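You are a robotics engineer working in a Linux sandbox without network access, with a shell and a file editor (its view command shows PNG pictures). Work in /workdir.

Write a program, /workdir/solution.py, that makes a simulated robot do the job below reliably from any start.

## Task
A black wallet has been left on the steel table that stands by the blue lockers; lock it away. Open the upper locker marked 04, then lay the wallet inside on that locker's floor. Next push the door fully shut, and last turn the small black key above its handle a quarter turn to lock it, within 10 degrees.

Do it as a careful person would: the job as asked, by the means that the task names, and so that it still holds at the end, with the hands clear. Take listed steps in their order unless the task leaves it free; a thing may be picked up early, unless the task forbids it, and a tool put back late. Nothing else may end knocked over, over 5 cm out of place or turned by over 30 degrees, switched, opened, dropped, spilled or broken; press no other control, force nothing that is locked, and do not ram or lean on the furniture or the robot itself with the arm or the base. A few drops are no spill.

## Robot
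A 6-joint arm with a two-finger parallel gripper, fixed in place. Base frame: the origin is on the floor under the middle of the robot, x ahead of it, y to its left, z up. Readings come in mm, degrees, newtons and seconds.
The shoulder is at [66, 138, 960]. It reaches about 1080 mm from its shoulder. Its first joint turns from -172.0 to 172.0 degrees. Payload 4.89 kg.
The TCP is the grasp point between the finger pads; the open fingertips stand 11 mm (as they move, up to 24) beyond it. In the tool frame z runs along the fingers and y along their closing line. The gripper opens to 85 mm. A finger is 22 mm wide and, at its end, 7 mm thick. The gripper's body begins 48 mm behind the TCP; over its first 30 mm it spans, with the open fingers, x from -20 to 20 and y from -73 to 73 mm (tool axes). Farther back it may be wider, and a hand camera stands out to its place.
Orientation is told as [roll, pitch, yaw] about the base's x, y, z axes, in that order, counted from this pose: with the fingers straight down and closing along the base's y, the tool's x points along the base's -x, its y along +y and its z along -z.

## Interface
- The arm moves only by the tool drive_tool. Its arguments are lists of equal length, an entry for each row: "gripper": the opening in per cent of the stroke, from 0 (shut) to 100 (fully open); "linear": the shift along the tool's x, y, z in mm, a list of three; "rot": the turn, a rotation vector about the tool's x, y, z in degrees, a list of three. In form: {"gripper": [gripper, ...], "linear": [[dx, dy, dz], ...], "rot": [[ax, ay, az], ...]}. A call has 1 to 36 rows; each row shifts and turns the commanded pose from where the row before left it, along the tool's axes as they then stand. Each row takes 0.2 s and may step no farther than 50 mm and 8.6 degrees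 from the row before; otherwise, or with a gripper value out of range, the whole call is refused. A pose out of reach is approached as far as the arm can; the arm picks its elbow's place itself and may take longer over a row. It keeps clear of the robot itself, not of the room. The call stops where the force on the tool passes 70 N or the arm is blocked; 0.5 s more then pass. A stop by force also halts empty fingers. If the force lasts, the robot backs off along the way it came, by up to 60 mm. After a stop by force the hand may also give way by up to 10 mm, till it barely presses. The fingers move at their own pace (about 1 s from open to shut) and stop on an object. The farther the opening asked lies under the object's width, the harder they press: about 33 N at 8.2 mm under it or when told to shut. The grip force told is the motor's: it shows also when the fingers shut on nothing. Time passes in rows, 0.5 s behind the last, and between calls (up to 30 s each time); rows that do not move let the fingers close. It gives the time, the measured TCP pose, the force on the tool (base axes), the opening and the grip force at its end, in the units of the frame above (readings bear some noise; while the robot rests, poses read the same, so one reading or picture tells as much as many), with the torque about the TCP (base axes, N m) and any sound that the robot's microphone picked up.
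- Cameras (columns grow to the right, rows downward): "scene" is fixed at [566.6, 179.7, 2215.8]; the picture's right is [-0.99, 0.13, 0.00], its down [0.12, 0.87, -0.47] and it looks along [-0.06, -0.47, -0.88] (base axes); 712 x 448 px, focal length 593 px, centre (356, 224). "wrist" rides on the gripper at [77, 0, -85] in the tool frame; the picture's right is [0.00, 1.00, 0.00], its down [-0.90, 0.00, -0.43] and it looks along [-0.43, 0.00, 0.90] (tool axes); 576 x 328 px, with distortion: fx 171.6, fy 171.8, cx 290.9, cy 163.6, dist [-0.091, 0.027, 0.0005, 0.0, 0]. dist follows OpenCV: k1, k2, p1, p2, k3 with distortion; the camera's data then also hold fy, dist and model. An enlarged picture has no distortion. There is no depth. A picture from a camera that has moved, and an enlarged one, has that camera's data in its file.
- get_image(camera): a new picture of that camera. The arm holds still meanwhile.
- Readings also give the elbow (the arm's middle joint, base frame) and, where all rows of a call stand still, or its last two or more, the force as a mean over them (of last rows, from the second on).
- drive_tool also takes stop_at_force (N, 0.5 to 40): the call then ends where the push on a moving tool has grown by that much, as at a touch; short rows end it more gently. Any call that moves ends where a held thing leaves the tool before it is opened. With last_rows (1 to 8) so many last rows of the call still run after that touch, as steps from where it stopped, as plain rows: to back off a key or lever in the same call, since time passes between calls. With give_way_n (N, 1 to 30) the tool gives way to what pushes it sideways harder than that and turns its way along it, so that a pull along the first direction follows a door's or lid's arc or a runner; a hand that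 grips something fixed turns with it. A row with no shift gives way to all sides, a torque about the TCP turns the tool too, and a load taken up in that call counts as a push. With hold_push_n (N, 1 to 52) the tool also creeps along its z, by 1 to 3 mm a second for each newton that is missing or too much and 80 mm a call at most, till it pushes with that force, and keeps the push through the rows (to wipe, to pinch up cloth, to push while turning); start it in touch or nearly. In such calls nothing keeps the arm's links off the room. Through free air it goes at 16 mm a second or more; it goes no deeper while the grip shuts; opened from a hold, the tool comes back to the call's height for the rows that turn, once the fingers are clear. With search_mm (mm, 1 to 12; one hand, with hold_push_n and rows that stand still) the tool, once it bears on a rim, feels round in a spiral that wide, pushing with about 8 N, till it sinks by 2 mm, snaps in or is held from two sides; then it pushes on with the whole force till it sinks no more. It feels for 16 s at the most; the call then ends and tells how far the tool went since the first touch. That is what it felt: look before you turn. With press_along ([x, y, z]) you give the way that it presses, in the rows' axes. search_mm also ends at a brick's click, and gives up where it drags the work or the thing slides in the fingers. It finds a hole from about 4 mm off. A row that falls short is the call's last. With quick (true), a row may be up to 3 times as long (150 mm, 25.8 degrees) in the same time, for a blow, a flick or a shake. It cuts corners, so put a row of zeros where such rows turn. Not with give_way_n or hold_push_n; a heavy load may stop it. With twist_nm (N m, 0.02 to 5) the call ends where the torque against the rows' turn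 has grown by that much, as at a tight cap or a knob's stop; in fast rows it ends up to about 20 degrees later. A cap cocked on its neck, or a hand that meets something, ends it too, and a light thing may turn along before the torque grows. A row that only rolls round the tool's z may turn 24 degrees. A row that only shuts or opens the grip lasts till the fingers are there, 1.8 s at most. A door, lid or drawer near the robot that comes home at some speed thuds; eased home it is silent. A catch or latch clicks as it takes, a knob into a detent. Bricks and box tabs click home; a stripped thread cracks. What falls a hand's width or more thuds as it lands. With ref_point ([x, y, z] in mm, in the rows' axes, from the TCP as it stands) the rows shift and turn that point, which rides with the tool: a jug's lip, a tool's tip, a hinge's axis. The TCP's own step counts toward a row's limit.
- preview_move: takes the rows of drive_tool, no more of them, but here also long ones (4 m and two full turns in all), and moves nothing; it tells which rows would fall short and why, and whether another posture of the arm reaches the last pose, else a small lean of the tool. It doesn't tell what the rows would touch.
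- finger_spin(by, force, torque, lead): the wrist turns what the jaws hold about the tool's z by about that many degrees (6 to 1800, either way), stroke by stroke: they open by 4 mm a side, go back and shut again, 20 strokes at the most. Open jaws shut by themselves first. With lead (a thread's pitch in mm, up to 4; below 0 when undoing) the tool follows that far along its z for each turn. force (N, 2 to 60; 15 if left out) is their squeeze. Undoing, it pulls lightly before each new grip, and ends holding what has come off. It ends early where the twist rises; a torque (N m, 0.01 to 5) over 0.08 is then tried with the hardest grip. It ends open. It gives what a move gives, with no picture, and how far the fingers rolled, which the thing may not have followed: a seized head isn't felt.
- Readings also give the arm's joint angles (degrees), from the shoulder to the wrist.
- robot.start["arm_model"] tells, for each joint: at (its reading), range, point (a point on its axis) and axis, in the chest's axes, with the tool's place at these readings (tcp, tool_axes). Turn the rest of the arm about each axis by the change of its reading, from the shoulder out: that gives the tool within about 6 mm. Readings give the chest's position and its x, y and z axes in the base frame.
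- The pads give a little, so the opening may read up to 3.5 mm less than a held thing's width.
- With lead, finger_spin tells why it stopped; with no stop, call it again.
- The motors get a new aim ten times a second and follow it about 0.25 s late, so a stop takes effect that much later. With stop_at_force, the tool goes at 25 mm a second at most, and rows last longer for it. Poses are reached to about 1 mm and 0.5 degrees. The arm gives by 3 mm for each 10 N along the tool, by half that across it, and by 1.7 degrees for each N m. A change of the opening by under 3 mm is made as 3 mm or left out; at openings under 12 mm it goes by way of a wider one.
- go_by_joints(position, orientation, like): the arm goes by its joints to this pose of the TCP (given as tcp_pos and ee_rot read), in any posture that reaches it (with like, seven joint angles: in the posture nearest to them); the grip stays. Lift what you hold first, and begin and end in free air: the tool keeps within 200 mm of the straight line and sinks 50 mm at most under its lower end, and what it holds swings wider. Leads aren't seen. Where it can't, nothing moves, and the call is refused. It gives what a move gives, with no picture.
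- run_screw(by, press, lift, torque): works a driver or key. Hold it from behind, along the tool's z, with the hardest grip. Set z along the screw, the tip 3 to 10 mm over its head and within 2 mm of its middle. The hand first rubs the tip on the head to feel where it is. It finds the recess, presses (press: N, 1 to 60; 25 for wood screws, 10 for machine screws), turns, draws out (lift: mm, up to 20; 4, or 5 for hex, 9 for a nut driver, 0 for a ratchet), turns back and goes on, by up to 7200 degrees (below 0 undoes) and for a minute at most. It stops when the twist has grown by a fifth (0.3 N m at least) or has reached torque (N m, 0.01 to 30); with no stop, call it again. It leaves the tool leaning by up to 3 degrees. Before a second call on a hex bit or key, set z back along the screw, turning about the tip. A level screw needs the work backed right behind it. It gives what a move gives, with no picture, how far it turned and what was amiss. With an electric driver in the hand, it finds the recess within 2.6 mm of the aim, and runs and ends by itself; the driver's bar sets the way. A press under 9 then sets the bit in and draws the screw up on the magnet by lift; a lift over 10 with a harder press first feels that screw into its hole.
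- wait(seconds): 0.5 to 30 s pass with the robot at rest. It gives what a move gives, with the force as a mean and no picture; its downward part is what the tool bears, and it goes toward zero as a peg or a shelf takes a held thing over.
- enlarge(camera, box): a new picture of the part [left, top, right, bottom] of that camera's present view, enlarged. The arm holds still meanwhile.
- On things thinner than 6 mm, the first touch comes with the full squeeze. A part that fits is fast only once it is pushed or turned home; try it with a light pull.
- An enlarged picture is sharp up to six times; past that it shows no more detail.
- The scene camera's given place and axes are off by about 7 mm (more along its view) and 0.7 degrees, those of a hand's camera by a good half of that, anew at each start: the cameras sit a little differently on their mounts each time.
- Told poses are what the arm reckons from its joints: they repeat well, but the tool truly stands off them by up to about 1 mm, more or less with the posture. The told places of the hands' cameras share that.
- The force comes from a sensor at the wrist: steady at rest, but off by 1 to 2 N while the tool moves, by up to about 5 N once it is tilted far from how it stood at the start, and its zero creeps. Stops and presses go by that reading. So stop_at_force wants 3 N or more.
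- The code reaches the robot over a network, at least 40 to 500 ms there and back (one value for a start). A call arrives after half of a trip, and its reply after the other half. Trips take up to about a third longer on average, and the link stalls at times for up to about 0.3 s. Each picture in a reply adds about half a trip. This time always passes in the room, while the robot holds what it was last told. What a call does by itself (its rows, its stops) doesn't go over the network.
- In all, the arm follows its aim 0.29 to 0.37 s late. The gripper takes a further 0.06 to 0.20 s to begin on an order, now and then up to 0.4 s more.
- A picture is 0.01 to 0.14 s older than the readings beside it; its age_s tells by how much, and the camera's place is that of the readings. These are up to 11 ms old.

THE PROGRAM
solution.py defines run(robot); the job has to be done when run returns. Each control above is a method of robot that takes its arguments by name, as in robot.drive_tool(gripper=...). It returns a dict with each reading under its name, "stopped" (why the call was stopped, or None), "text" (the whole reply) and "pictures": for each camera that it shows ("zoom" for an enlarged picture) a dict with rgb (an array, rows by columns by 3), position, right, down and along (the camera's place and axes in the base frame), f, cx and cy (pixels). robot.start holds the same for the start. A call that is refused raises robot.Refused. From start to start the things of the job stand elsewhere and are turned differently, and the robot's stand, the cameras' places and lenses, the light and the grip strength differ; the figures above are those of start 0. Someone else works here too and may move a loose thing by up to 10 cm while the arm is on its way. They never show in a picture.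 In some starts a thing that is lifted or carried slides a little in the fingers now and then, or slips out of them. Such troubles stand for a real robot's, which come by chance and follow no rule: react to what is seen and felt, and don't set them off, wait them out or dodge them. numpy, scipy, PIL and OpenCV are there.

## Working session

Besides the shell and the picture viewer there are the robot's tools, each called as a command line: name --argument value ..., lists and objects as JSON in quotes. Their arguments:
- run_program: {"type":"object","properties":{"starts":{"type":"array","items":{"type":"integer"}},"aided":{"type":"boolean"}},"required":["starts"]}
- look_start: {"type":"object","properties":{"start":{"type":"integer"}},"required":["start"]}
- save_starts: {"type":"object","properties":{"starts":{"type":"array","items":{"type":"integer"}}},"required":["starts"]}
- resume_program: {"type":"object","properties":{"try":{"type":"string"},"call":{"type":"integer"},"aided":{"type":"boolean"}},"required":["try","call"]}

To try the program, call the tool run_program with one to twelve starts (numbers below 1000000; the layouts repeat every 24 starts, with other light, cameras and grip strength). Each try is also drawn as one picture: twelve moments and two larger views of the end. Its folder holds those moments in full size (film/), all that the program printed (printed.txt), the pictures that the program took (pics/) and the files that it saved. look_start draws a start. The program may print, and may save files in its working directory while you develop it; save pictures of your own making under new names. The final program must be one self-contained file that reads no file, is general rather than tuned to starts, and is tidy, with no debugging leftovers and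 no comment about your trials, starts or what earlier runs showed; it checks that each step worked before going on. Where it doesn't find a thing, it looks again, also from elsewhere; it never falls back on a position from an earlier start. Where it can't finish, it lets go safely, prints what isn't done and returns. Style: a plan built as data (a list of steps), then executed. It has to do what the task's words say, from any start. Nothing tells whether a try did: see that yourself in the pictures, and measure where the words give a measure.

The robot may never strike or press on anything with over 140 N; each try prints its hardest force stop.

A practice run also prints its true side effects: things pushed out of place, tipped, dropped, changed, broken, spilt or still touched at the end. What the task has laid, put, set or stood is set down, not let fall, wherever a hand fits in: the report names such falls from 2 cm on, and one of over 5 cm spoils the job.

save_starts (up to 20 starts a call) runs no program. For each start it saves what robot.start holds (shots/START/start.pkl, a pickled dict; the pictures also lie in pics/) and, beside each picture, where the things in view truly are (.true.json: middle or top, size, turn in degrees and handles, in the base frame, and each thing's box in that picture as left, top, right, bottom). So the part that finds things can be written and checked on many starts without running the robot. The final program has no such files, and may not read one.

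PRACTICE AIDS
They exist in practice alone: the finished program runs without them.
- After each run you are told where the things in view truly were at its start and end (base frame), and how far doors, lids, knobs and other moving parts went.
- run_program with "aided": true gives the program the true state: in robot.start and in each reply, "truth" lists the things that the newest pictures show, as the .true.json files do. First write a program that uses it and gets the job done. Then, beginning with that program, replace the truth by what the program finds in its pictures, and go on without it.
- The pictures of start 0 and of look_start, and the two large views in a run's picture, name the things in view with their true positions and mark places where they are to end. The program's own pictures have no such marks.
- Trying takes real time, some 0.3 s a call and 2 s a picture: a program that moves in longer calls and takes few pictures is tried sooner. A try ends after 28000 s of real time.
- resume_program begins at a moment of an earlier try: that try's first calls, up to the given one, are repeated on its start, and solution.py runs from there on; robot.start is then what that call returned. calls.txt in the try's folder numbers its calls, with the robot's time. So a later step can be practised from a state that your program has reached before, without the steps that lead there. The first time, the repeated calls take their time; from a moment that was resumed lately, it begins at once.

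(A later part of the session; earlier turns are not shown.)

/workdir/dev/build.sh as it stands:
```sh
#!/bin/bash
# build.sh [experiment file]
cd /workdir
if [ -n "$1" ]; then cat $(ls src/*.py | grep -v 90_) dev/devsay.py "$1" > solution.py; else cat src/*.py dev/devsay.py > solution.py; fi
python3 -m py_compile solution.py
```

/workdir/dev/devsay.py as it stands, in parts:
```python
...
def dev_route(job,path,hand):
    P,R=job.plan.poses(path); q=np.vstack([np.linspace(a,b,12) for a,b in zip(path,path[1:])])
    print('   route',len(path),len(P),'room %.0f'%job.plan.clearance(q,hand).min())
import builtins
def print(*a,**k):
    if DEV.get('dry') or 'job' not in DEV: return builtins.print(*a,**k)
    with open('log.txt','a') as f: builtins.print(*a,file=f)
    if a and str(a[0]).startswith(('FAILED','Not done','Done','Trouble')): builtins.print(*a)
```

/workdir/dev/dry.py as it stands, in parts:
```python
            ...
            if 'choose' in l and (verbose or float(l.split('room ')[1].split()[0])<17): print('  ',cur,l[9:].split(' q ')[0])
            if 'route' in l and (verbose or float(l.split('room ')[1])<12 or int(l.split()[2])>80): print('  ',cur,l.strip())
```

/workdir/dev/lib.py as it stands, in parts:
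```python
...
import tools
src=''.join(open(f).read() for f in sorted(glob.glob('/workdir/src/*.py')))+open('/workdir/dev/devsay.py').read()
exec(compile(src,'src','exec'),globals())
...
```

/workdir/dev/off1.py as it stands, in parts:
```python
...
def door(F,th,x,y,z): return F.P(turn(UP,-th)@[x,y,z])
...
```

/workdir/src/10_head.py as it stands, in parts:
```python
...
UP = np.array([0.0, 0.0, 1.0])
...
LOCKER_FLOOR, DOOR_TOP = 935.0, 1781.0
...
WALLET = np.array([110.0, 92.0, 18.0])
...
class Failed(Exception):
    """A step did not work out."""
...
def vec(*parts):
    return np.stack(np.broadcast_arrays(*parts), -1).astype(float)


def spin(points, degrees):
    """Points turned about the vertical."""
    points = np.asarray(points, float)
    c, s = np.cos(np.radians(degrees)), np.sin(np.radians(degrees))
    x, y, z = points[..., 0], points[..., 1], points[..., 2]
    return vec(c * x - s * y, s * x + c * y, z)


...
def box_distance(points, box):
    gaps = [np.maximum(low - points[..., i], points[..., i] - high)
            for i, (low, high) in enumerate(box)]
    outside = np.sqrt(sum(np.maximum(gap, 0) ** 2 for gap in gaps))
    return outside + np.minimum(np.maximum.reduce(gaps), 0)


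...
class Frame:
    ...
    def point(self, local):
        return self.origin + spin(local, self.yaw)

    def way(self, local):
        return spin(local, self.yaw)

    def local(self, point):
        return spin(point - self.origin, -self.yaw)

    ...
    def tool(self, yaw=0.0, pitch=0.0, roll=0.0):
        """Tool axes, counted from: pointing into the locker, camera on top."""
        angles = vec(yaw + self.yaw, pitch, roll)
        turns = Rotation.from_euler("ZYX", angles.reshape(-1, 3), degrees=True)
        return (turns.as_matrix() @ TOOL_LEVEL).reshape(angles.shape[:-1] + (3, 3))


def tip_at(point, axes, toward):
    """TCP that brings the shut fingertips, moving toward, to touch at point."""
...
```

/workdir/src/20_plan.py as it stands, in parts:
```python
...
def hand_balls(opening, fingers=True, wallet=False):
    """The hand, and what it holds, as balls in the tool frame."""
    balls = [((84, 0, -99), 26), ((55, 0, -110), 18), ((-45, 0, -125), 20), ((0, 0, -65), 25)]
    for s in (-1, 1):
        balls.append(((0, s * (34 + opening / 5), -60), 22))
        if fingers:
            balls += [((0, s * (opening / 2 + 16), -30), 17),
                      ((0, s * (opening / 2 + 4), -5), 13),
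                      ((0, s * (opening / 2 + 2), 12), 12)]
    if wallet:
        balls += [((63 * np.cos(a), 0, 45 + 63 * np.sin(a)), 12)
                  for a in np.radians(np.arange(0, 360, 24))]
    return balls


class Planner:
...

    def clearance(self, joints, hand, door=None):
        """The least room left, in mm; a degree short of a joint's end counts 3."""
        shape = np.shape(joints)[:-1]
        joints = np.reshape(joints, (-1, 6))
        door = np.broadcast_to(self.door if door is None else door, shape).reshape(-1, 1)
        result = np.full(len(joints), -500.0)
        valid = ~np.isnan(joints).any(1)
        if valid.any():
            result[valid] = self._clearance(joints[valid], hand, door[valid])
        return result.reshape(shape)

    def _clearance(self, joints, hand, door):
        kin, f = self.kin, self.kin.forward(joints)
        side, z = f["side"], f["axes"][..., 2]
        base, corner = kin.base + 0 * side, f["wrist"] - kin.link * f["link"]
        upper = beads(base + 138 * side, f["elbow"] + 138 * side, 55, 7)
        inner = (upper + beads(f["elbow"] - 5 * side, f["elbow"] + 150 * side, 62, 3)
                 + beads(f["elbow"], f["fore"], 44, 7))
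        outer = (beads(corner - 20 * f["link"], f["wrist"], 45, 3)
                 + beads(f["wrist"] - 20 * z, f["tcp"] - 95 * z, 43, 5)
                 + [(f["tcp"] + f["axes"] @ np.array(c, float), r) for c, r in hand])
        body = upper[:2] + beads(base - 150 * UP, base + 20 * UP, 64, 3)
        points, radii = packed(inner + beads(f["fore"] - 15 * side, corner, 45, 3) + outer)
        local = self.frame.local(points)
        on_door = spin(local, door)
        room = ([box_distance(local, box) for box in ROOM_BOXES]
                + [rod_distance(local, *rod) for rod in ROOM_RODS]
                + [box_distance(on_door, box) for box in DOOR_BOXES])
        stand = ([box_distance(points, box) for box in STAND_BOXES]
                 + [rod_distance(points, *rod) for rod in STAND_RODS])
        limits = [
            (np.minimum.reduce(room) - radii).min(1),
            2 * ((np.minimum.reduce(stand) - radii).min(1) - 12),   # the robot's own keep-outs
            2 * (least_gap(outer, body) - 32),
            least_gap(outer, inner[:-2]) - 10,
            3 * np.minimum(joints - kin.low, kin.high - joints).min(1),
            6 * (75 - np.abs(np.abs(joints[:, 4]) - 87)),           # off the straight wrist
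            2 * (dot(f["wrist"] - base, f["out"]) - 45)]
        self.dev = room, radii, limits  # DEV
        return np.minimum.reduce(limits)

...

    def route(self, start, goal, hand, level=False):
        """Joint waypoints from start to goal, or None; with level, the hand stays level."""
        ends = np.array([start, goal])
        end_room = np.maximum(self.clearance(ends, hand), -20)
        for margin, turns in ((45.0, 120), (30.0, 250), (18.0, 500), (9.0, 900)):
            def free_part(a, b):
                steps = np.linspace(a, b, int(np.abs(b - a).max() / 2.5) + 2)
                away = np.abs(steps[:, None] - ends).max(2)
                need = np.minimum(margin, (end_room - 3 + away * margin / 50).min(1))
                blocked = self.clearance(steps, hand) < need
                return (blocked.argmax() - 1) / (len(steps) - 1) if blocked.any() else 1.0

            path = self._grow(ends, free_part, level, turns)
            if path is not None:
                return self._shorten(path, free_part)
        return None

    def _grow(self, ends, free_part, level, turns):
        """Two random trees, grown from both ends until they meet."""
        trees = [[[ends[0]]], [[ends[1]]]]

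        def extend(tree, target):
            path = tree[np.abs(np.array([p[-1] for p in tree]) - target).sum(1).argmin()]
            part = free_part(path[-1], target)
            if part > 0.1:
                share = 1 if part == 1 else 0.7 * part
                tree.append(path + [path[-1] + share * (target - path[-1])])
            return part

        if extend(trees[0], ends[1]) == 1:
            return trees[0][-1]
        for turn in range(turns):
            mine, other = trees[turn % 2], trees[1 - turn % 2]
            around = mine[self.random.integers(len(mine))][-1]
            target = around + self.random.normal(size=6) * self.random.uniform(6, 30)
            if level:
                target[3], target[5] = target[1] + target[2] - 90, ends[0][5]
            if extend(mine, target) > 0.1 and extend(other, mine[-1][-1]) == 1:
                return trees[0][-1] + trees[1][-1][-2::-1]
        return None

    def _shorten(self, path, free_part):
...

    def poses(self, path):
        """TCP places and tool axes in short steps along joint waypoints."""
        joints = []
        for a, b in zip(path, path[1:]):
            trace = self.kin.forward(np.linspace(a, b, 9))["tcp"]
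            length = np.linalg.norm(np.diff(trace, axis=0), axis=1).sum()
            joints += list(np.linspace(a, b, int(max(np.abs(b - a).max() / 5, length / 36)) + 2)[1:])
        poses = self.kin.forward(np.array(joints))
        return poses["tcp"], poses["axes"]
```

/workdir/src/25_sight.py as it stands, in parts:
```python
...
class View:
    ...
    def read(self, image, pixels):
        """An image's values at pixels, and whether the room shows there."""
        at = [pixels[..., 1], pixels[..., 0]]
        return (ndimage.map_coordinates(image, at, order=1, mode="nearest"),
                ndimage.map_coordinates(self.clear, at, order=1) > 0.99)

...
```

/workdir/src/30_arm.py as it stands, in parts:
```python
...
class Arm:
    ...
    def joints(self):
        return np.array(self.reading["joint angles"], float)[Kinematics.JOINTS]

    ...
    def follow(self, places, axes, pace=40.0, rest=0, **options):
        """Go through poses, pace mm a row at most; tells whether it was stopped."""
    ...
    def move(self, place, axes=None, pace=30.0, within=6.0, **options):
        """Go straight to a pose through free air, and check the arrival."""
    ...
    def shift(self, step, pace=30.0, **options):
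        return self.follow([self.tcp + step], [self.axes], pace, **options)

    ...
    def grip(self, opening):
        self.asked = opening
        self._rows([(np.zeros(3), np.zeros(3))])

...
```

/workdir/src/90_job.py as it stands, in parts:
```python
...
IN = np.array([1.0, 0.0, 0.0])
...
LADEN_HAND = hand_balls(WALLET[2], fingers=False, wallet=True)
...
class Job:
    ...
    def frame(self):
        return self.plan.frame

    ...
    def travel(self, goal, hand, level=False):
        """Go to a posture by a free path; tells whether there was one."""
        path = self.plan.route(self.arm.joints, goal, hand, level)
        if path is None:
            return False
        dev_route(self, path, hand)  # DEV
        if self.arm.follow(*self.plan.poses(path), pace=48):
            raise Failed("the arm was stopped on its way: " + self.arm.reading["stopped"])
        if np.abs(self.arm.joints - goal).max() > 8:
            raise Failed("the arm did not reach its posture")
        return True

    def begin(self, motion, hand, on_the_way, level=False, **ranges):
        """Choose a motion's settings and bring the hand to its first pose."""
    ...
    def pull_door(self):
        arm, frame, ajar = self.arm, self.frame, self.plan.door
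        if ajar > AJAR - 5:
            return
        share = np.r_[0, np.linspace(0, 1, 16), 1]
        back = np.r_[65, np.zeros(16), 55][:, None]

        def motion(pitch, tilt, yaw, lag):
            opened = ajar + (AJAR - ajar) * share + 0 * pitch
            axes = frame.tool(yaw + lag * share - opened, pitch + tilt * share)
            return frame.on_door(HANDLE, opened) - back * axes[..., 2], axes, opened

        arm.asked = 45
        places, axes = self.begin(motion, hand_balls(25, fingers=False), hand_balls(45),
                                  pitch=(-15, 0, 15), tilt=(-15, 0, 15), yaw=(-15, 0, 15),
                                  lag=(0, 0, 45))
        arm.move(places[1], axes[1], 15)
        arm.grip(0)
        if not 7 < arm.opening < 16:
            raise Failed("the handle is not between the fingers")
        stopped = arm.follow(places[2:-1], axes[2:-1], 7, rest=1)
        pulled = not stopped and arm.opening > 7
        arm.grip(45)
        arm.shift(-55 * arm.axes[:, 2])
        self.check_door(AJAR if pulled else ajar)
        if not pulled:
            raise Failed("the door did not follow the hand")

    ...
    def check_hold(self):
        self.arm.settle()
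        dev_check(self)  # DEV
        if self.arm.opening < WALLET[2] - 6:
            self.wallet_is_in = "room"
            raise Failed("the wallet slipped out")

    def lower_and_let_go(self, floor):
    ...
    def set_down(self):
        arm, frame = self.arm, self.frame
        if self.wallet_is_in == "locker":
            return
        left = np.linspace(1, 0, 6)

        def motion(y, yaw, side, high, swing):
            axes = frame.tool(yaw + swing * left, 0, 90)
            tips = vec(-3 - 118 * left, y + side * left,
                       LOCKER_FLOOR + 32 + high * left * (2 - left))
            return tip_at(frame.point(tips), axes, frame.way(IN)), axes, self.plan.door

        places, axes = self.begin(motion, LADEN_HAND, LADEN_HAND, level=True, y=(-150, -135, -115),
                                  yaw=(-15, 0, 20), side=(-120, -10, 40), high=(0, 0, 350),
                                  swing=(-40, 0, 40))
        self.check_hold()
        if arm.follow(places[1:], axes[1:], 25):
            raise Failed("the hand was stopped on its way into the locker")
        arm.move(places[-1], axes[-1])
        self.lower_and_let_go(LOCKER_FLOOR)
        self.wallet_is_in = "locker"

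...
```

```bash
cd /workdir && python3 - <<'E'
p='/workdir/src/20_plan.py'; s=open(p).read()
s=s.replace('''    def clearance(self, joints, hand, door=None):
        """The least room left, in mm; a degree short of a joint's end counts 3."""
''','''    def clearance(self, joints, hand, door=None, wallet=None):
        """The least room left, in mm; a degree short of a joint's end counts 3."""
''').replace("self._clearance(joints[valid], hand, door[valid])","self._clearance(joints[valid], hand, door[valid], wallet)").replace("def _clearance(self, joints, hand, door):","def _clearance(self, joints, hand, door, wallet):")
s=s.replace('''        stand = ([box''','''        if wallet is not None:
            room.append(box_distance(spin(local - wallet.centre, -wallet.yaw), np.outer(WALLET / 2, [-1, 1])))
        stand = ([box''')
s=s.replace("45 + 63 * np.sin(a)), 12)","48 + 63 * np.sin(a)), 10)").replace("range(0, 360, 24)","range(0, 360, 20)").replace("np.arange(0, 360, 24)","np.arange(0, 360, 20)")
a=s.index('    def route(self'); b=s.index('    def _grow')
s=s[:a]+'''    def route(self, start, goal, hand, wallet=None, level=False):
        """Joint waypoints from start to goal, or None; with level, the hand stays level."""
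        ends = np.array([start, goal])
        end_room = np.maximum(self.clearance(ends, hand, wallet=wallet), -20)

        def spare(steps, margin):
            away = np.abs(steps[..., None, :] - ends).max(-1)
            need = np.minimum(margin, (end_room - 3 + away * margin / 50).min(-1))
            return self.clearance(steps, hand, wallet=wallet) - need

        for margin, turns in ((45.0, 120), (30.0, 200), (18.0, 300), (7.0, 1200)):
            def free_part(a, b):
                blocked = spare(np.linspace(a, b, int(np.abs(b - a).max() / 2.5) + 2), margin) < 0
                return (blocked.argmax() - 1) / (len(blocked) - 1) if blocked.any() else 1.0

            path = self._grow(ends, free_part, level, turns)
            if path is not None:
                path = self._shorten(path, free_part)
                return path if margin >= 30 else self._widen(path, spare, level)
        return None

'''+s[b:]
s=s.replace('''    def poses(self''','''    def _widen(self, path, spare, level):
        """The path, bent away from the tight places."""
        path = np.vstack([np.linspace(a, b, int(np.abs(b - a).max() / 12) + 1, endpoint=False)
                          for a, b in zip(path, path[1:])] + path[-1:])
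        share = np.linspace(0, 0.85, 5)[:, None, None, None]
        for _ in range(12):
            for i in range(1, len(path) - 1):
                nudge = self.random.normal(size=(14, 6)) * np.linspace(0, 2.5, 14)[:, None]
                if level:
                    nudge[:, 3], nudge[:, 5] = nudge[:, 1] + nudge[:, 2], 0
                tries = path[i] + nudge
                legs = path[[i - 1, i + 1], None] - tries
                lack = np.maximum(-spare(tries + share * legs, 30.0), 0)
                path[i] = tries[np.argmin((lack ** 3).mean((0, 1)) + (legs ** 2).sum((0, 2)))]
        return list(path)

    def poses(self''')
open(p,'w').write(s)

p='/workdir/src/90_job.py'; s=open(p).read()
s=s.replace('''        path = self.plan.route(self.arm.joints, goal, hand, level)
''','''        lying = None if self.wallet_is_in == "hand" else self.wallet
        path = self.plan.route(self.arm.joints, goal, hand, lying, level)
''')
s=s.replace('''        arm.grip(45)
        self.wallet_is_in = "room"
        arm.shift(-60 * arm.axes[:, 2], 15)
''','''        arm.grip(70)
        self.wallet_is_in = "room"
        middle = self.frame.local(arm.tcp + 48 * arm.axes[:, 2])
        heading = self.frame.local(arm.tcp + arm.axes[:, 2]) - self.frame.local(arm.tcp)
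        turned = np.degrees(np.arctan2(heading[1], heading[0])) - self.pinch_yaw
        self.wallet = self.wallet._replace(centre=middle, yaw=self.wallet.yaw + round(turned))
        arm.shift(15 * UP - 55 * arm.axes[:, 2], 15)
''')
a=s.index('        left = np.linspace(1, 0, 6)'); b=s.index('        self.lower_and_let_go(LOCKER_FLOOR)')
s=s[:a]+'''        left = np.r_[np.linspace(1, 0, 6), 0]
        back = np.r_[np.zeros(6), 58][:, None]

        def motion(y, yaw, side, high, swing):
            axes = frame.tool(yaw + swing * left, 0, 90)
            tips = vec(-3 - 118 * left, y + side * left,
                       LOCKER_FLOOR + 34 + high * left * (2 - left))
            places = tip_at(frame.point(tips), axes, frame.way(IN))
            return places - back * (axes[..., 2] + UP / 10), axes, self.plan.door

        places, axes = self.begin(motion, LADEN_HAND, LADEN_HAND, level=True, y=(-150, -135, -115),
                                  yaw=(-20, 0, 20), side=(-120, -10, 40), high=(0, 0, 350),
                                  swing=(-40, 0, 40))
        self.check_hold()
        if arm.follow(places[1:-1], axes[1:-1], 25):
            raise Failed("the hand was stopped on its way into the locker")
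        arm.move(places[-2], axes[-2])
'''+s[b:]
open(p,'w').write(s)
p='/workdir/dev/devsay.py'; s=open(p).read()
s=s.replace("'room %.0f'%job.plan.clearance(q,hand).min())","'room %.0f'%c[6:-6].min(),'ends %.0f %.0f'%(c[0],c[-1]))").replace("    print('   route'","    c=job.plan.clearance(np.vstack([q[:1]]*6+[q]+[q[-1:]]*6),hand,wallet=None if job.wallet_is_in=='hand' else job.wallet)\n    print('   route'")
open(p,'w').write(s)
p='/workdir/dev/dry.py'; s=open(p).read()
s=s.replace("float(l.split('room ')[1])<12","float(l.split('room ')[1].split()[0])<min(14,min(map(float,l.split()[-2:]))-4)+100*(min(map(float,l.split()[-2:]))<0)"); open(p,'w').write(s)
E
dev/build.sh && (python3 dev/dry.py q 1 0 1 2 3 6 > /tmp/d1.txt 2>&1 & (python3 dev/dry.py q 2 7 20 6 1; python3 dev/dry.py q 0 6) > /tmp/d2.txt 2>&1; wait); cat /tmp/d1.txt /tmp/d2.txt | cut -c1-230;  grep -E "^##|choose|route" /tmp/dry6.txt | cut -c1-130
```

```text
===== 0 10s 591 rows [ 149. -732.] []
===== 1 23s 669 rows [ 142. -595.] []
===== 2 14s 610 rows [ 243. -587.] []
===== 3 18s 628 rows [  96. -740.] []
===== 6 28s 684 rows [ 149. -569.] []
===== 7 12s 605 rows [ 201. -595.] []
===== 20 11s 579 rows [ 189. -559.] []
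===== 6 38s 703 rows [ 227. -581.] []
===== 1 30s 694 rows [ 200. -651.] []
===== 6 24s 692 rows [ 179. -525.] []
## find the lockers
## bend the wrist to face them
   route 2 14 room 6 ends 6 60
## measure the doors
   choose x=-148 y=-107 z=1162 yaw=-1 pitch=1 room 38 reach q [-36.0, -50.0, 135.0, -6.0, -55.0, 83.0]
   route 2 17 room 38 ends 60 38
## pull door 04 ajar
   choose pitch=-1 tilt=-1 yaw=4 lag=16 room 29 handle ball3 at16 q [-69.0, -36.0, 107.0, -15.0, -18.0, 4.0]
   route 7 13 room 33 ends 87 33
## swing the door wide open
   choose height=1280 pitch=-17 tilt=-2 first=99 last=138 roll=60 room 32 door ball5 at1 q [-65.0, -16.0, 105.0, 146.0, -34.0, -14
   route 9 40 room 20 ends 20 37
## slide the wallet over the table's edge
   choose x=-80 y=-560 z=1060 yaw=-10 pitch=45 room 42 self q [-71.0, 18.0, 85.0, -51.0, -52.0, -51.0]
   route 2 38 room 25 ends 25 42
   choose y=-675 yaw=-30 room 30 stand q [-86.0, 12.0, 114.0, 3.0, -40.0, 64.0]
   choose yaw=-5 pitch=42 roll=-2 room 37 nozzle ball-8 at2 q [-52.0, 33.0, 71.0, -38.0, -57.0, -37.0]
   route 2 6 room 42 ends 42 54
## pick up the wallet
   choose yaw=-30 room 30 stand q [-86.0, 12.0, 114.0, 3.0, -40.0, 64.0]
   route 7 29 room 33 ends 33 57
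## set the wallet on the locker's floor
   choose y=-137 yaw=-7 side=-49 high=109 swing=-18 room 18 body q [-18.0, -37.0, 145.0, 18.0, -97.0, 90.0]
   route 7 20 room 39 ends 72 39
## slide the wallet in
   choose x=-50 y=-140 z=1040 yaw=0 pitch=30 room 40 door ball5 at0 q [-24.0, -12.0, 122.0, -13.0, -70.0, -12.0]
   route 7 24 room 22 ends 22 40
   choose yaw=0 pitch=34 roll=-1 room 30 rwall ball-12 at8 q [-27.0, -14.0, 121.0, -21.0, -68.0, -17.0]
   route 2 2 room 59 ends 59 66
   choose x=-50 y=-140 z=1040 yaw=0 pitch=30 room 40 door ball5 at0 q [-24.0, -12.0, 122.0, -13.0, -70.0, -12.0]
   route 2 6 room 30 ends 30 40
## push the door shut
   choose height=1022 pitch=25 end_pitch=-0 first=55 last=-18 roll=-102 room 31 door ball5 at1 q [52.0, 14.0, 111.0, -45.0, -155.0
   route 18 36 room 26 ends 59 39
## turn the key
   choose yaw=0 room 24 handle ball4 at4 q [-58.0, -27.0, 86.0, -31.0, -32.0, -0.0]
   route 8 28 room 14 ends 50 15
```

```bash
cd /workdir; ls; wc -l src/*.py dev/*.py; cat dev/build.sh; cat src/10_head.py
```

```text
__pycache__
dev
pics
runs
shots
solution.py
src
start0
survey.py
survey2.py
  142 src/10_head.py
  264 src/20_plan.py
  211 src/25_sight.py
  104 src/30_arm.py
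  506 src/90_job.py
  104 dev/base.py
   64 dev/devsay.py
   65 dev/dry.py
   43 dev/exp1.py
  140 dev/exp2.py
   18 dev/exp3.py
    4 dev/fake.py
   14 dev/lib.py
    9 dev/mont.py
   33 dev/off1.py
   19 dev/off2.py
   34 dev/off3.py
  100 dev/plan.py
   29 dev/tools.py
 1903 total
#!/bin/bash
# build.sh [experiment file]
cd /workdir
if [ -n "$1" ]; then cat $(ls src/*.py | grep -v 90_) dev/devsay.py "$1" > solution.py; else cat src/*.py dev/devsay.py > solution.py; fi
python3 -m py_compile solution.py
"""Lock the wallet away in locker 04.

The wallet is wider than the gripper opens, so it is slid over the table's
edge, pinched by its faces, set on the front of the locker's floor and slid in.

Lengths are in mm and angles in degrees.  Furniture is described in the locker
frame: its origin lies on the floor under the hinge of door 04, x runs into the
locker, y to the left and z up.  Where that frame stands is found by camera.
"""
import copy
from collections import Counter, namedtuple

import cv2
import numpy as np
from scipy import ndimage, optimize
from scipy.spatial.transform import Rotation

UP = np.array([0.0, 0.0, 1.0])
TOOL_DOWN = np.diag([-1.0, 1.0, -1.0])
TOOL_LEVEL = np.array([[0.0, 0.0, 1.0], [0.0, -1.0, 0.0], [1.0, 0.0, 0.0]])

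# The hand.
STROKE = 85.0
TIP_REACH = 24.0                # shut fingertips beyond the TCP
TIP_HALF = (11.0, 7.0)          # half the shut fingertips, along tool x and y
MOUNT_PLAY = np.array([3, 3, 3, 0.3, 0.3, 0.3])     # of its camera: shift and turn

# The furniture and the wallet.
DOOR_WIDTH, DOOR_THICKNESS, DOOR_PITCH = 258.0, 20.0, 300.0
LOCKER_FLOOR, DOOR_TOP = 935.0, 1781.0
DOORS = [((left - 256, left), heights)              # y and z of the blue; 04 comes first
         for heights in ((937.5, 1779.0), (71.0, 913.0)) for left in (0.0, DOOR_PITCH)]
HANDLE = np.array([-42.0, -226.0, 1338.0])
KEY = np.array([-27.0, -226.0, 1442.0])
TABLE_TOP, TABLE_FRONT, TABLE_BACK = 880.0, -90.0, 340.0
TABLE_RIGHT, TABLE_LEFT = -1110.0, -315.0
WALLET = np.array([110.0, 92.0, 18.0])

ROOM_BOXES = [
    ((0, 450), (0, 330), (0, 1800)),                # left pair of lockers
    ((0, 450), (-279, -DOOR_WIDTH), (0, 1800)),     # right side wall
    ((0, 450), (-279, 0), (0, LOCKER_FLOOR)),       # locker under 04
    ((-50, 0), (62, 86), (1280, 1460)),             # neighbour's handle and key
    ((TABLE_FRONT, TABLE_BACK), (TABLE_RIGHT, TABLE_LEFT), (840, TABLE_TOP)),
    ((-10, TABLE_BACK), (TABLE_RIGHT, TABLE_LEFT), (0, 840)),
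    ((-300, 450), (345, 500), (0, 2400)),           # side wall of the room
    ((450, 600), (-2500, 500), (0, 2400)),          # back wall
    ((-2000, -1250), (-2500, 900), (0, 2400)),      # cabinet across the aisle
]
ROOM_RODS = [
    ((120, -650, 1065), (120, -650, 1210), 16),     # spray nozzle
    ((120, -650, 1215), (350, -950, 1215), 14),     # its pipe
    ((260, -1030, 880), (260, -1030, 1050), 45),    # bottle
    ((30, -970, 870), (30, -970, 880), 30),         # spray button
]
DOOR_BOXES = [
    ((0, DOOR_THICKNESS), (-DOOR_WIDTH, 0), (LOCKER_FLOOR, DOOR_TOP)),
    ((-50, 0), (-236, -216), (1280, 1460)),         # handle and key
    ((20, 45), (-240, -212), (1400, 1460)),         # lock
]
STAND_BOXES = [((-140, 170), (-205, 180), (0, 810)),            # base frame
               ((-115, 25), (-260, -120), (1520, 1630))]
STAND_RODS = [((-80, -172, 800), (-72, -180, 1520), 32)]


class Failed(Exception):
    """A step did not work out."""


# ---------------------------------------------------------------- geometry

def unit(v):
    v = np.asarray(v, float)
    return v / np.linalg.norm(v, axis=-1, keepdims=True)


def dot(a, b):
    return (a * b).sum(-1)


def vec(*parts):
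    return np.stack(np.broadcast_arrays(*parts), -1).astype(float)


def spin(points, degrees):
    """Points turned about the vertical."""
    points = np.asarray(points, float)
    c, s = np.cos(np.radians(degrees)), np.sin(np.radians(degrees))
    x, y, z = points[..., 0], points[..., 1], points[..., 2]
    return vec(c * x - s * y, s * x + c * y, z)


def angle_between(a, b):
    return np.degrees(Rotation.from_matrix(a.T @ b).magnitude())


def box_distance(points, box):
    gaps = [np.maximum(low - points[..., i], points[..., i] - high)
            for i, (low, high) in enumerate(box)]
    outside = np.sqrt(sum(np.maximum(gap, 0) ** 2 for gap in gaps))
    return outside + np.minimum(np.maximum.reduce(gaps), 0)


def rod_distance(points, a, b, radius):
    a, b = np.array(a, float), np.array(b, float)
    along = np.clip((points - a) @ (b - a) / ((b - a) @ (b - a)), 0, 1)
    return np.linalg.norm(points - a - along[..., None] * (b - a), axis=-1) - radius


class Frame:
    """Where the locker frame stands in the base frame."""

    def __init__(self, x, y, yaw):
        self.origin, self.yaw = np.array([x, y, 0.0]), yaw

    def point(self, local):
        return self.origin + spin(local, self.yaw)

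    def way(self, local):
        return spin(local, self.yaw)

    def local(self, point):
        return spin(point - self.origin, -self.yaw)

    def on_door(self, local, opened):
        return self.point(spin(local, -opened))

    def tool(self, yaw=0.0, pitch=0.0, roll=0.0):
        """Tool axes, counted from: pointing into the locker, camera on top."""
        angles = vec(yaw + self.yaw, pitch, roll)
        turns = Rotation.from_euler("ZYX", angles.reshape(-1, 3), degrees=True)
        return (turns.as_matrix() @ TOOL_LEVEL).reshape(angles.shape[:-1] + (3, 3))


def tip_at(point, axes, toward):
    """TCP that brings the shut fingertips, moving toward, to touch at point."""
    lead = np.einsum("...ij,...i->...j", axes, np.broadcast_to(toward, axes.shape[:-1]))
    corner = vec(TIP_HALF[0] * np.clip(5 * lead[..., 0], -1, 1),
                 TIP_HALF[1] * np.clip(5 * lead[..., 1], -1, 1), TIP_REACH)
    return point - np.einsum("...ij,...j->...i", axes, corner)
```

```bash
cd /workdir; cat src/90_job.py
```

```text
# ---------------------------------------------------------------- the job

IN = np.array([1.0, 0.0, 0.0])
SHUT_HAND, OPEN_HAND = hand_balls(0), hand_balls(STROKE)
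FINGERLESS = hand_balls(0, fingers=False)
PINCHING_HAND = hand_balls(50, fingers=False)
LADEN_HAND = hand_balls(WALLET[2], fingers=False, wallet=True)
AJAR, WIDE_OPEN = 45.0, 88.0
TABLE_REGION = [(TABLE_FRONT - 10, TABLE_BACK - 40), (TABLE_RIGHT + 40, TABLE_LEFT - 20)]
LOCKER_REGION = [(0, 380), (-DOOR_WIDTH + 40, -40)]


def clear_of_handle(height):
    """A height on the door; those of the handle and key are skipped."""
    return height + 260 * (height > 1240)


def edge_margin(yaw):
    """How far the wallet's middle stays on the table, for a pinch at that slant."""
    return 21 - np.abs(yaw) / 4.5


class Job:
    """The steps of the job.  Each checks its result and raises Failed if it is amiss."""

    def __init__(self, robot):
        self.robot, self.arm = robot, Arm(robot)
        self.plan = Planner(Kinematics(robot.start))
        self.mount = np.zeros(6)
        self.wallet = None          # as last seen, in the locker frame
        self.wallet_is_in = "room"  # or "hand", or "locker"
        self.pinch_yaw = 0.0

    @property
    def frame(self):
        return self.plan.frame

    # ------------------------------------------------------------ moving and looking

    def travel(self, goal, hand, level=False):
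        """Go to a posture by a free path; tells whether there was one."""
        lying = None if self.wallet_is_in == "hand" else self.wallet
        path = self.plan.route(self.arm.joints, goal, hand, lying, level)
        if path is None:
            return False
        dev_route(self, path, hand)  # DEV
        if self.arm.follow(*self.plan.poses(path), pace=48):
            raise Failed("the arm was stopped on its way: " + self.arm.reading["stopped"])
        if np.abs(self.arm.joints - goal).max() > 8:
            raise Failed("the arm did not reach its posture")
        return True

    def begin(self, motion, hand, on_the_way, level=False, **ranges):
        """Choose a motion's settings and bring the hand to its first pose."""
        for _ in range(5):
            places, axes, _ = self.plan.choose(motion, hand, **ranges)
            if self.travel(self.plan.kin.inverse(places[0], axes[0]), on_the_way, level):
                self.arm.move(places[0], axes[0])
                return places, axes
            ranges = {name: (low, self.plan.random.uniform(low, high), high)
                      for name, (low, _, high) in ranges.items()}
        raise Failed("there is no free path for the arm")

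    def look_from(self, **ranges):
        def motion(x, y, z, yaw, pitch):
            return self.frame.point(vec(x, y, z)), self.frame.tool(yaw, pitch), self.plan.door

        self.arm.asked = STROKE
        self.begin(motion, OPEN_HAND, OPEN_HAND, **ranges)
        return self.arm.view(self.mount)

    def wallet_near(self, reach, turn=90):
        """Look for the wallet around its last place, from where the hand is."""
        centre, yaw, _ = self.wallet
        return find_wallet(self.arm.view(self.mount), self.frame, centre[2] - WALLET[2] / 2,
                           [(middle - reach, middle + reach) for middle in centre[:2]],
                           range(yaw - turn, yaw + turn, 3))

    def wallet_on_table(self):
        for y, z in ((-560, 1060), (-750, 1100), (-450, 1120)):
            view = self.look_from(x=(-150, -80, -30), y=(y - 120, y, y + 100),
                                  z=(z - 40, z, z + 90), yaw=(-50, -10, 10), pitch=(30, 45, 55))
            seen = find_wallet(view, self.frame, TABLE_TOP, TABLE_REGION)
            if seen:
                return seen
        return None

    def wallet_in_locker(self):
        for x, z in ((-50, 1040), (0, 1060)):
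            view = self.look_from(x=(x - 50, x, x + 40), y=(-170, -140, -110),
                                  z=(z - 30, z, z + 60), yaw=(-20, 0, 30), pitch=(15, 30, 45))
            seen = find_wallet(view, self.frame, LOCKER_FLOOR, LOCKER_REGION)
            if seen:
                return seen
        return None

    def check_door(self, expected):
        self.plan.door = door_angle(self.arm.view(self.mount), self.frame, expected)
        if abs(self.plan.door - expected) > 8:
            raise Failed(f"the door stands at {self.plan.door:.0f} degrees")

    # ------------------------------------------------------------ finding the lockers

    def find_lockers(self):
        arm = self.arm
        views = [View(self.robot.start["pictures"]["wrist"]).masked(arm.tcp, arm.axes, arm.opening)]
        for turn in (60, -120, -60, None):
            frame, cover = find_lockers(views)
            dev_found(self, "rough", frame, cover)  # DEV
            if cover > 0.8:
                self.plan.frame = frame
                return
            if turn is not None:
                arm.touch(30 * unit((self.plan.kin.base - arm.tcp) * [1, 1, 0]), 10)
                arm.move(arm.tcp, spin(arm.axes.T, turn).T, stop_at_force=10)
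                views.append(arm.view(self.mount))
        raise Failed("the blue doors are not in sight")

    def bend_wrist(self):
        arm, plan = self.arm, self.plan
        if arm.joints[4] > 0:
            before, after = plan.crossing(arm.joints, OPEN_HAND)
            if not self.travel(before, OPEN_HAND):
                raise Failed("there is no free path for the arm")
            pose = plan.kin.forward(after)
            try:
                arm.swap_posture(pose["tcp"][0], pose["axes"][0], after)
            except self.robot.Refused:
                arm.follow(*plan.poses([before, after]))
        if arm.joints[4] > 0:
            raise Failed("the wrist did not bend over")

    def measure_doors(self):
        """Pictures at three rolls of the hand and a touch also show the camera's error."""
        arm, frame = self.arm, self.frame
        rolls = np.r_[np.linspace(84, -84, 7), -56, -28, 0, 0, 0]
        nearness = np.r_[np.zeros(10), 0.5, 1]

        def motion(x, y, z, yaw, pitch):
            places = frame.point(vec(x + (-75 - x) * nearness, y, z))
            return places, frame.tool(yaw, pitch, rolls), 0

        arm.asked = 0
        places, axes = self.begin(motion, SHUT_HAND, OPEN_HAND, x=(-190, -150, -100),
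                                  y=(-160, -110, -60), z=(1080, 1160, 1230),
                                  yaw=(-20, 0, 20), pitch=(-15, 0, 20))
        views = []
        for index in (0, 3, 6):
            arm.move(places[index], axes[index])
            views.append(arm.view(np.zeros(6)))
        seen, _, agreeing = fit_lockers(views, frame)
        dev_found(self, "seen", seen, agreeing)  # DEV
        if agreeing < 100 or np.linalg.norm(seen.origin - frame.origin) > 50:
            raise Failed("the doors do not look as they should")
        arm.move(places[-3], axes[-3])
        arm.move(seen.point(frame.local(places[-1]) + 30 * IN), axes[-1])
        if not arm.touch(seen.way(35 * IN), 4, 2):
            raise Failed("the door is not felt")
        touched = arm.tip(seen.way(IN))
        arm.move(places[-2], axes[-2])
        if abs(seen.local(touched)[0]) > 9:
            raise Failed("the door is not felt where it was seen")
        self.plan.frame, self.mount, agreeing = fit_lockers(views, seen, [touched])
        dev_found(self, "felt", self.frame, (agreeing, self.mount.round(2).tolist(), touched.tolist()))  # DEV

    # ------------------------------------------------------------ opening

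    def pull_door(self):
        arm, frame, ajar = self.arm, self.frame, self.plan.door
        if ajar > AJAR - 5:
            return
        share = np.r_[0, np.linspace(0, 1, 16), 1]
        back = np.r_[65, np.zeros(16), 55][:, None]

        def motion(pitch, tilt, yaw, lag):
            opened = ajar + (AJAR - ajar) * share + 0 * pitch
            axes = frame.tool(yaw + lag * share - opened, pitch + tilt * share)
            return frame.on_door(HANDLE, opened) - back * axes[..., 2], axes, opened

        arm.asked = 45
        places, axes = self.begin(motion, hand_balls(25, fingers=False), hand_balls(45),
                                  pitch=(-15, 0, 15), tilt=(-15, 0, 15), yaw=(-15, 0, 15),
                                  lag=(0, 0, 45))
        arm.move(places[1], axes[1], 15)
        arm.grip(0)
        if not 7 < arm.opening < 16:
            raise Failed("the handle is not between the fingers")
        stopped = arm.follow(places[2:-1], axes[2:-1], 7, rest=1)
        pulled = not stopped and arm.opening > 7
        arm.grip(45)
        arm.shift(-55 * arm.axes[:, 2])
        self.check_door(AJAR if pulled else ajar)
        if not pulled:
            raise Failed("the door did not follow the hand")

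    def swing_door(self):
        arm, frame, ajar = self.arm, self.frame, self.plan.door
        share = np.r_[0, np.linspace(0, 1, 10), 1]
        back = np.r_[35, np.zeros(10), 30]

        def motion(height, pitch, tilt, first, last, roll):
            opened = ajar + (WIDE_OPEN - ajar) * share + 0 * pitch
            heading = first + (last - first) * share
            axes = frame.tool(heading - opened, pitch + tilt * share, roll)
            lean = np.radians(np.minimum(heading, 90))
            spot = vec(DOOR_THICKNESS + 30 * np.cos(lean) + back,
                       30 * np.sin(lean) - DOOR_WIDTH, clear_of_handle(height))
            push = frame.way(spin(-IN, -opened))
            return tip_at(frame.on_door(spot, opened), axes, push), axes, opened

        arm.asked = 0
        places, axes = self.begin(motion, FINGERLESS, SHUT_HAND, height=(1020, 1200, 1450),
                                  pitch=(-30, 0, 30), tilt=(-20, 0, 20), first=(50, 75, 170),
                                  last=(60, 100, 185), roll=(-150, 60, 150))
        self.check_door(ajar)
        if not arm.follow(places[1:-1], axes[1:-1], 9, rest=1):
            arm.move(places[-1], axes[-1])
        self.check_door(WIDE_OPEN - 1)

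    # ------------------------------------------------------------ the wallet

    def slide(self, goal, **ranges):
        """Press the fingertips on the wallet and draw it until its middle is at goal."""
        arm, frame = self.arm, self.frame
        share = np.r_[0, 0, np.linspace(0, 1, 6), 1][:, None]
        lift = np.r_[15, 18, np.zeros(6), 30][:, None] * UP
        back = np.r_[100, np.zeros(8)][:, None]
        spot = vec(6, 0, WALLET[2] / 2)         # where it is pressed, from its middle

        def motion(yaw, pitch, roll):
            axes = frame.tool(yaw + 0 * share[:, 0], pitch, roll)
            tips = self.wallet.centre * (1 - share) + goal * share + spot + lift
            return tip_at(frame.point(tips), axes, -UP) - back * axes[..., 2], axes, self.plan.door

        arm.grip(0)
        for _ in range(4):
            self.begin(motion, FINGERLESS, SHUT_HAND, **ranges)
            before, seen = self.wallet, self.wallet_near(130)
            if not seen:
                raise Failed("the wallet is no longer there")
            self.wallet = seen
            if np.linalg.norm(seen.centre - before.centre) < 12:
                break
        else:
            raise Failed("the wallet does not stay in one place")
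        arm.move(tip_at(frame.point(seen.centre + spot + 18 * UP), arm.axes, -UP))
        push = 7 + arm.settle()[2]
        felt = arm.touch(-25 * UP, 4, 2)
        seen = self.wallet_near(50, 30) if felt else None
        if not seen or np.linalg.norm(frame.local(arm.tip(-UP)) - seen.centre - spot) > 20:
            arm.shift(40 * UP)
            raise Failed("the fingertips missed the wallet")
        for _ in range(4):
            way = goal - seen.centre
            length = np.linalg.norm(way)
            if length < 3:
                break
            way *= 1 - 20 / length if length > 50 else 1
            arm.press(-UP, max(push, 1), frame.way(way))
            self.wallet = seen._replace(centre=seen.centre + way)
            seen = self.wallet_near(40, 45)
            if not seen:
                break
            self.wallet = seen
        arm.shift(30 * UP)

    def pinch_poses(self, middle, yaw):
        """Poses from above and behind down to a pinch of the wallet's overhang."""
        slant = np.radians(yaw)
        short = middle[..., 0] - TABLE_FRONT + 3 + TIP_HALF[0] * np.abs(np.sin(slant))
        back = short / np.cos(slant) + TIP_REACH + np.array([45, 70, 60, 25, 0])
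        lift = np.array([90, 40, 0, 0, 0])[:, None] * UP
        places = self.frame.point(middle - back[..., None] * spin(IN, yaw) + lift)
        return places, self.frame.tool(yaw, np.array([20, 10, 0, 0, 0]), 90), self.plan.door

    def slide_to_edge(self):
        def at_edge(y, yaw):
            return vec(TABLE_FRONT + edge_margin(yaw), y, TABLE_TOP + WALLET[2] / 2)

        if self.wallet_is_in != "room":
            return
        self.wallet = self.wallet_on_table()
        if not self.wallet:
            if not self.wallet_in_locker():
                raise Failed("the wallet is not in sight")
            self.wallet_is_in = "locker"
            return
        _, _, pinch = self.plan.choose(lambda y, yaw: self.pinch_poses(at_edge(y, yaw), yaw),
                                       PINCHING_HAND, y=(-750, -450, -420), yaw=(-30, 0, 0))
        self.pinch_yaw = pinch["yaw"]
        self.slide(at_edge(**pinch), yaw=(-60, 0, 40), pitch=(22, 42, 55), roll=(-90, 0, 90))

    def pick_up(self):
        arm, yaw = self.arm, self.pinch_yaw
        if self.wallet_is_in != "room":
            return
        arm.asked = 50
        places, axes = self.begin(lambda yaw: self.pinch_poses(self.wallet.centre, yaw),
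                                  PINCHING_HAND, hand_balls(50), yaw=(yaw, yaw, yaw))
        seen = self.wallet_near(130)
        if (not seen or abs(seen.centre[1] - self.wallet.centre[1]) > 20
                or abs(seen.centre[0] - TABLE_FRONT - edge_margin(yaw)) > 7):
            raise Failed("the wallet does not lie over the edge")
        self.wallet = seen
        places, axes, _ = self.pinch_poses(seen.centre, yaw)
        arm.follow(places[1:-1], axes[1:-1], 20)
        arm.move(places[-2], axes[-2])
        if arm.touch(places[-1] - arm.tcp, 6):
            arm.shift(-5 * arm.axes[:, 2])
        arm.grip(0)
        if abs(arm.opening - WALLET[2]) > 4.5:
            arm.grip(50)
            arm.move(places[2], axes[2])
            raise Failed("the wallet is not between the fingers")
        self.wallet_is_in = "hand"
        arm.shift(75 * UP, 15)
        self.check_hold()

    def check_hold(self):
        self.arm.settle()
        dev_check(self)  # DEV
        if self.arm.opening < WALLET[2] - 6:
            self.wallet_is_in = "room"
            raise Failed("the wallet slipped out")

    def lower_and_let_go(self, floor):
        arm, resting = self.arm, floor + WALLET[2] / 2
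        felt = arm.touch((resting - 6 - arm.tcp[2]) * UP, 3, 2)
        self.check_hold()
        if not felt or arm.tcp[2] > resting + 6:
            arm.shift(20 * UP)
            raise Failed("the wallet does not come to rest")
        arm.grip(70)
        self.wallet_is_in = "room"
        middle = self.frame.local(arm.tcp + 48 * arm.axes[:, 2])
        heading = self.frame.local(arm.tcp + arm.axes[:, 2]) - self.frame.local(arm.tcp)
        turned = np.degrees(np.arctan2(heading[1], heading[0])) - self.pinch_yaw
        self.wallet = self.wallet._replace(centre=middle, yaw=self.wallet.yaw + round(turned))
        arm.shift(15 * UP - 55 * arm.axes[:, 2], 15)

    def set_down(self):
        arm, frame = self.arm, self.frame
        if self.wallet_is_in == "locker":
            return
        left = np.r_[np.linspace(1, 0, 6), 0]
        back = np.r_[np.zeros(6), 58][:, None]

        def motion(y, yaw, side, high, swing):
            axes = frame.tool(yaw + swing * left, 0, 90)
            tips = vec(-3 - 118 * left, y + side * left,
                       LOCKER_FLOOR + 34 + high * left * (2 - left))
            places = tip_at(frame.point(tips), axes, frame.way(IN))
            return places - back * (axes[..., 2] + UP / 10), axes, self.plan.door

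        places, axes = self.begin(motion, LADEN_HAND, LADEN_HAND, level=True, y=(-150, -135, -115),
                                  yaw=(-20, 0, 20), side=(-120, -10, 40), high=(0, 0, 350),
                                  swing=(-40, 0, 40))
        self.check_hold()
        if arm.follow(places[1:-1], axes[1:-1], 25):
            raise Failed("the hand was stopped on its way into the locker")
        arm.move(places[-2], axes[-2])
        self.lower_and_let_go(LOCKER_FLOOR)
        self.wallet_is_in = "locker"

    def slide_in(self):
        for _ in range(3):
            self.wallet = self.wallet_in_locker()
            if not self.wallet:
                self.wallet_is_in = "room"
                raise Failed("the wallet is not in sight in the locker")
            (x, _, z), yaw, _ = self.wallet
            depth = np.abs(spin(IN, -yaw)) @ WALLET / 2
            if x - depth > DOOR_THICKNESS + 10:
                return
            self.slide(vec(DOOR_THICKNESS + 22 + depth, -122, z),
                       yaw=(-40, 0, 40), pitch=(20, 35, 55), roll=(-90, 0, 90))
        raise Failed("the wallet is still in the door's way")

    # ------------------------------------------------------------ shutting and locking

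    def shut_door(self):
        arm, frame, ajar = self.arm, self.frame, self.plan.door
        share = np.r_[0, np.linspace(0, 1, 14), 1]
        back = np.r_[35, np.zeros(14), 50]
        lean = ajar / WIDE_OPEN

        def motion(height, pitch, end_pitch, first, last, roll):
            opened = ajar * (1 - share) + 0 * pitch
            axes = frame.tool((first * lean - ajar) * (1 - share) + last * share,
                              pitch + (end_pitch - pitch) * share, roll)
            spot = frame.on_door(vec(-back, HANDLE[1], clear_of_handle(height)), opened)
            return tip_at(spot, axes, frame.way(spin(IN, -opened))), axes, opened

        arm.grip(0)
        places, axes = self.begin(motion, FINGERLESS, SHUT_HAND, height=(1000, 1180, 1450),
                                  pitch=(-35, 0, 35), end_pitch=(-25, 0, 25), first=(20, 65, 88),
                                  last=(-25, 0, 20), roll=(-150, 0, 150))
        if not arm.follow(places[1:-3], axes[1:-3], 9):
            arm.follow([places[-3], places[-2] + frame.way(6 * IN)], axes[-3:-1], 2, stop_at_force=12)
        for force in (15, 30, 48):
            arm.press(frame.way(IN), force, rest=5)
            gap = -frame.local(arm.tip(frame.way(IN)))[0]
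            dev_note("gap", gap)  # DEV
            if gap < 1.5 or gap > 30:
                break
        arm.shift(frame.way(-50 * IN))
        self.plan.door = max(0.0, float(np.degrees(gap / -HANDLE[1]))) if gap > 1.5 else 0.0
        if gap > 1.5:
            raise Failed(f"the door stays {gap:.0f} mm open")

    def turn_key(self):
        arm, frame = self.arm, self.frame
        rolls, back = np.array([0, 0, -31, -62, -92, -92]), np.array([60, 9, 9, 9, 9, 75])[:, None]

        def motion(yaw):
            return frame.point(KEY - back * IN + 0 * yaw[..., None]), frame.tool(yaw, 0, rolls), 0

        arm.asked = 35
        places, axes = self.begin(motion, hand_balls(35, fingers=False), hand_balls(35), yaw=(0, 0, 0))
        arm.move(places[1], axes[1], 10, within=1.5)
        arm.grip(0)
        if not 1.5 < arm.opening < 7:
            raise Failed("the key is not between the fingers")
        arm.follow([places[1]] * 23, frame.tool(0, 0, np.linspace(-4, -92, 23)), rest=1, twist_nm=1.5)
        held, short = 1.5 < arm.opening < 7, angle_between(arm.axes, frame.tool(0, 0, -90))
        dev_check(self)  # DEV
        arm.grip(35)
        arm.shift(frame.way(-70 * IN))
        dev_check(self)  # DEV
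        if not held or short > 6:
            raise Failed("the key did not make its quarter turn")

    # ------------------------------------------------------------ after a failure

    def get_clear(self):
        """Let go of the handle or key, and ease off whatever the hand bears on."""
        arm = self.arm
        force = arm.settle()
        if self.wallet_is_in == "hand":
            if arm.opening < WALLET[2] - 6:
                self.wallet_is_in = "room"
        elif arm.asked == 0 and arm.opening > 1.5:
            arm.grip(40)
            arm.shift(-55 * arm.axes[:, 2], 15)
            force = arm.settle()
        if np.linalg.norm(force) > 12:
            arm.shift(15 * unit(force), 5)

    def give_up(self):
        """Put the wallet back on the table if it is still in the hand."""
        def motion(yaw):
            places, axes, door = self.pinch_poses(self.wallet.centre, yaw)
            return places[..., -1:, :] + 50 * UP, axes[..., -1:, :, :], door

        if self.wallet_is_in == "hand":
            self.begin(motion, LADEN_HAND, LADEN_HAND, level=True, yaw=(self.pinch_yaw,) * 3)
            self.lower_and_let_go(TABLE_TOP)


# After a failure the plan is taken up again that many steps back.
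Step = namedtuple("Step", "name action back")

PLAN = [
    Step("find the lockers", Job.find_lockers, 0),
    Step("bend the wrist to face them", Job.bend_wrist, 0),
    Step("measure the doors", Job.measure_doors, 0),
    Step("pull door 04 ajar", Job.pull_door, 0),
    Step("swing the door wide open", Job.swing_door, 1),
    Step("slide the wallet over the table's edge", Job.slide_to_edge, 0),
    Step("pick up the wallet", Job.pick_up, 1),
    Step("set the wallet on the locker's floor", Job.set_down, 2),
    Step("slide the wallet in", Job.slide_in, 3),
    Step("push the door shut", Job.shut_door, 0),
    Step("turn the key", Job.turn_key, 1),
]
TRIES = 4


def attempt(action, job):
    """Run an action; gives what went wrong, or None."""
    try:
        action(job)
    except (Failed, job.robot.Refused) as trouble:
        return str(trouble)
    return None


def run(robot):
    job, failures, index = Job(robot), Counter(), 0
    dev_start(job)  # DEV
    while index < len(PLAN):
        step = PLAN[index]
        print("##", step.name)  # DEV
        trouble = attempt(step.action, job)
        if trouble is None:
            index += 1
            continue
        print(f"Trouble with '{step.name}': {trouble}.")
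        attempt(Job.get_clear, job)
        failures[step.name] += 1
        if failures[step.name] == TRIES:
            attempt(Job.give_up, job)
            print("Not done: " + "; ".join(left.name for left in PLAN[index:]) + ".")
            return
        index -= step.back
    print("Done: the wallet is locked in locker 04.")
```

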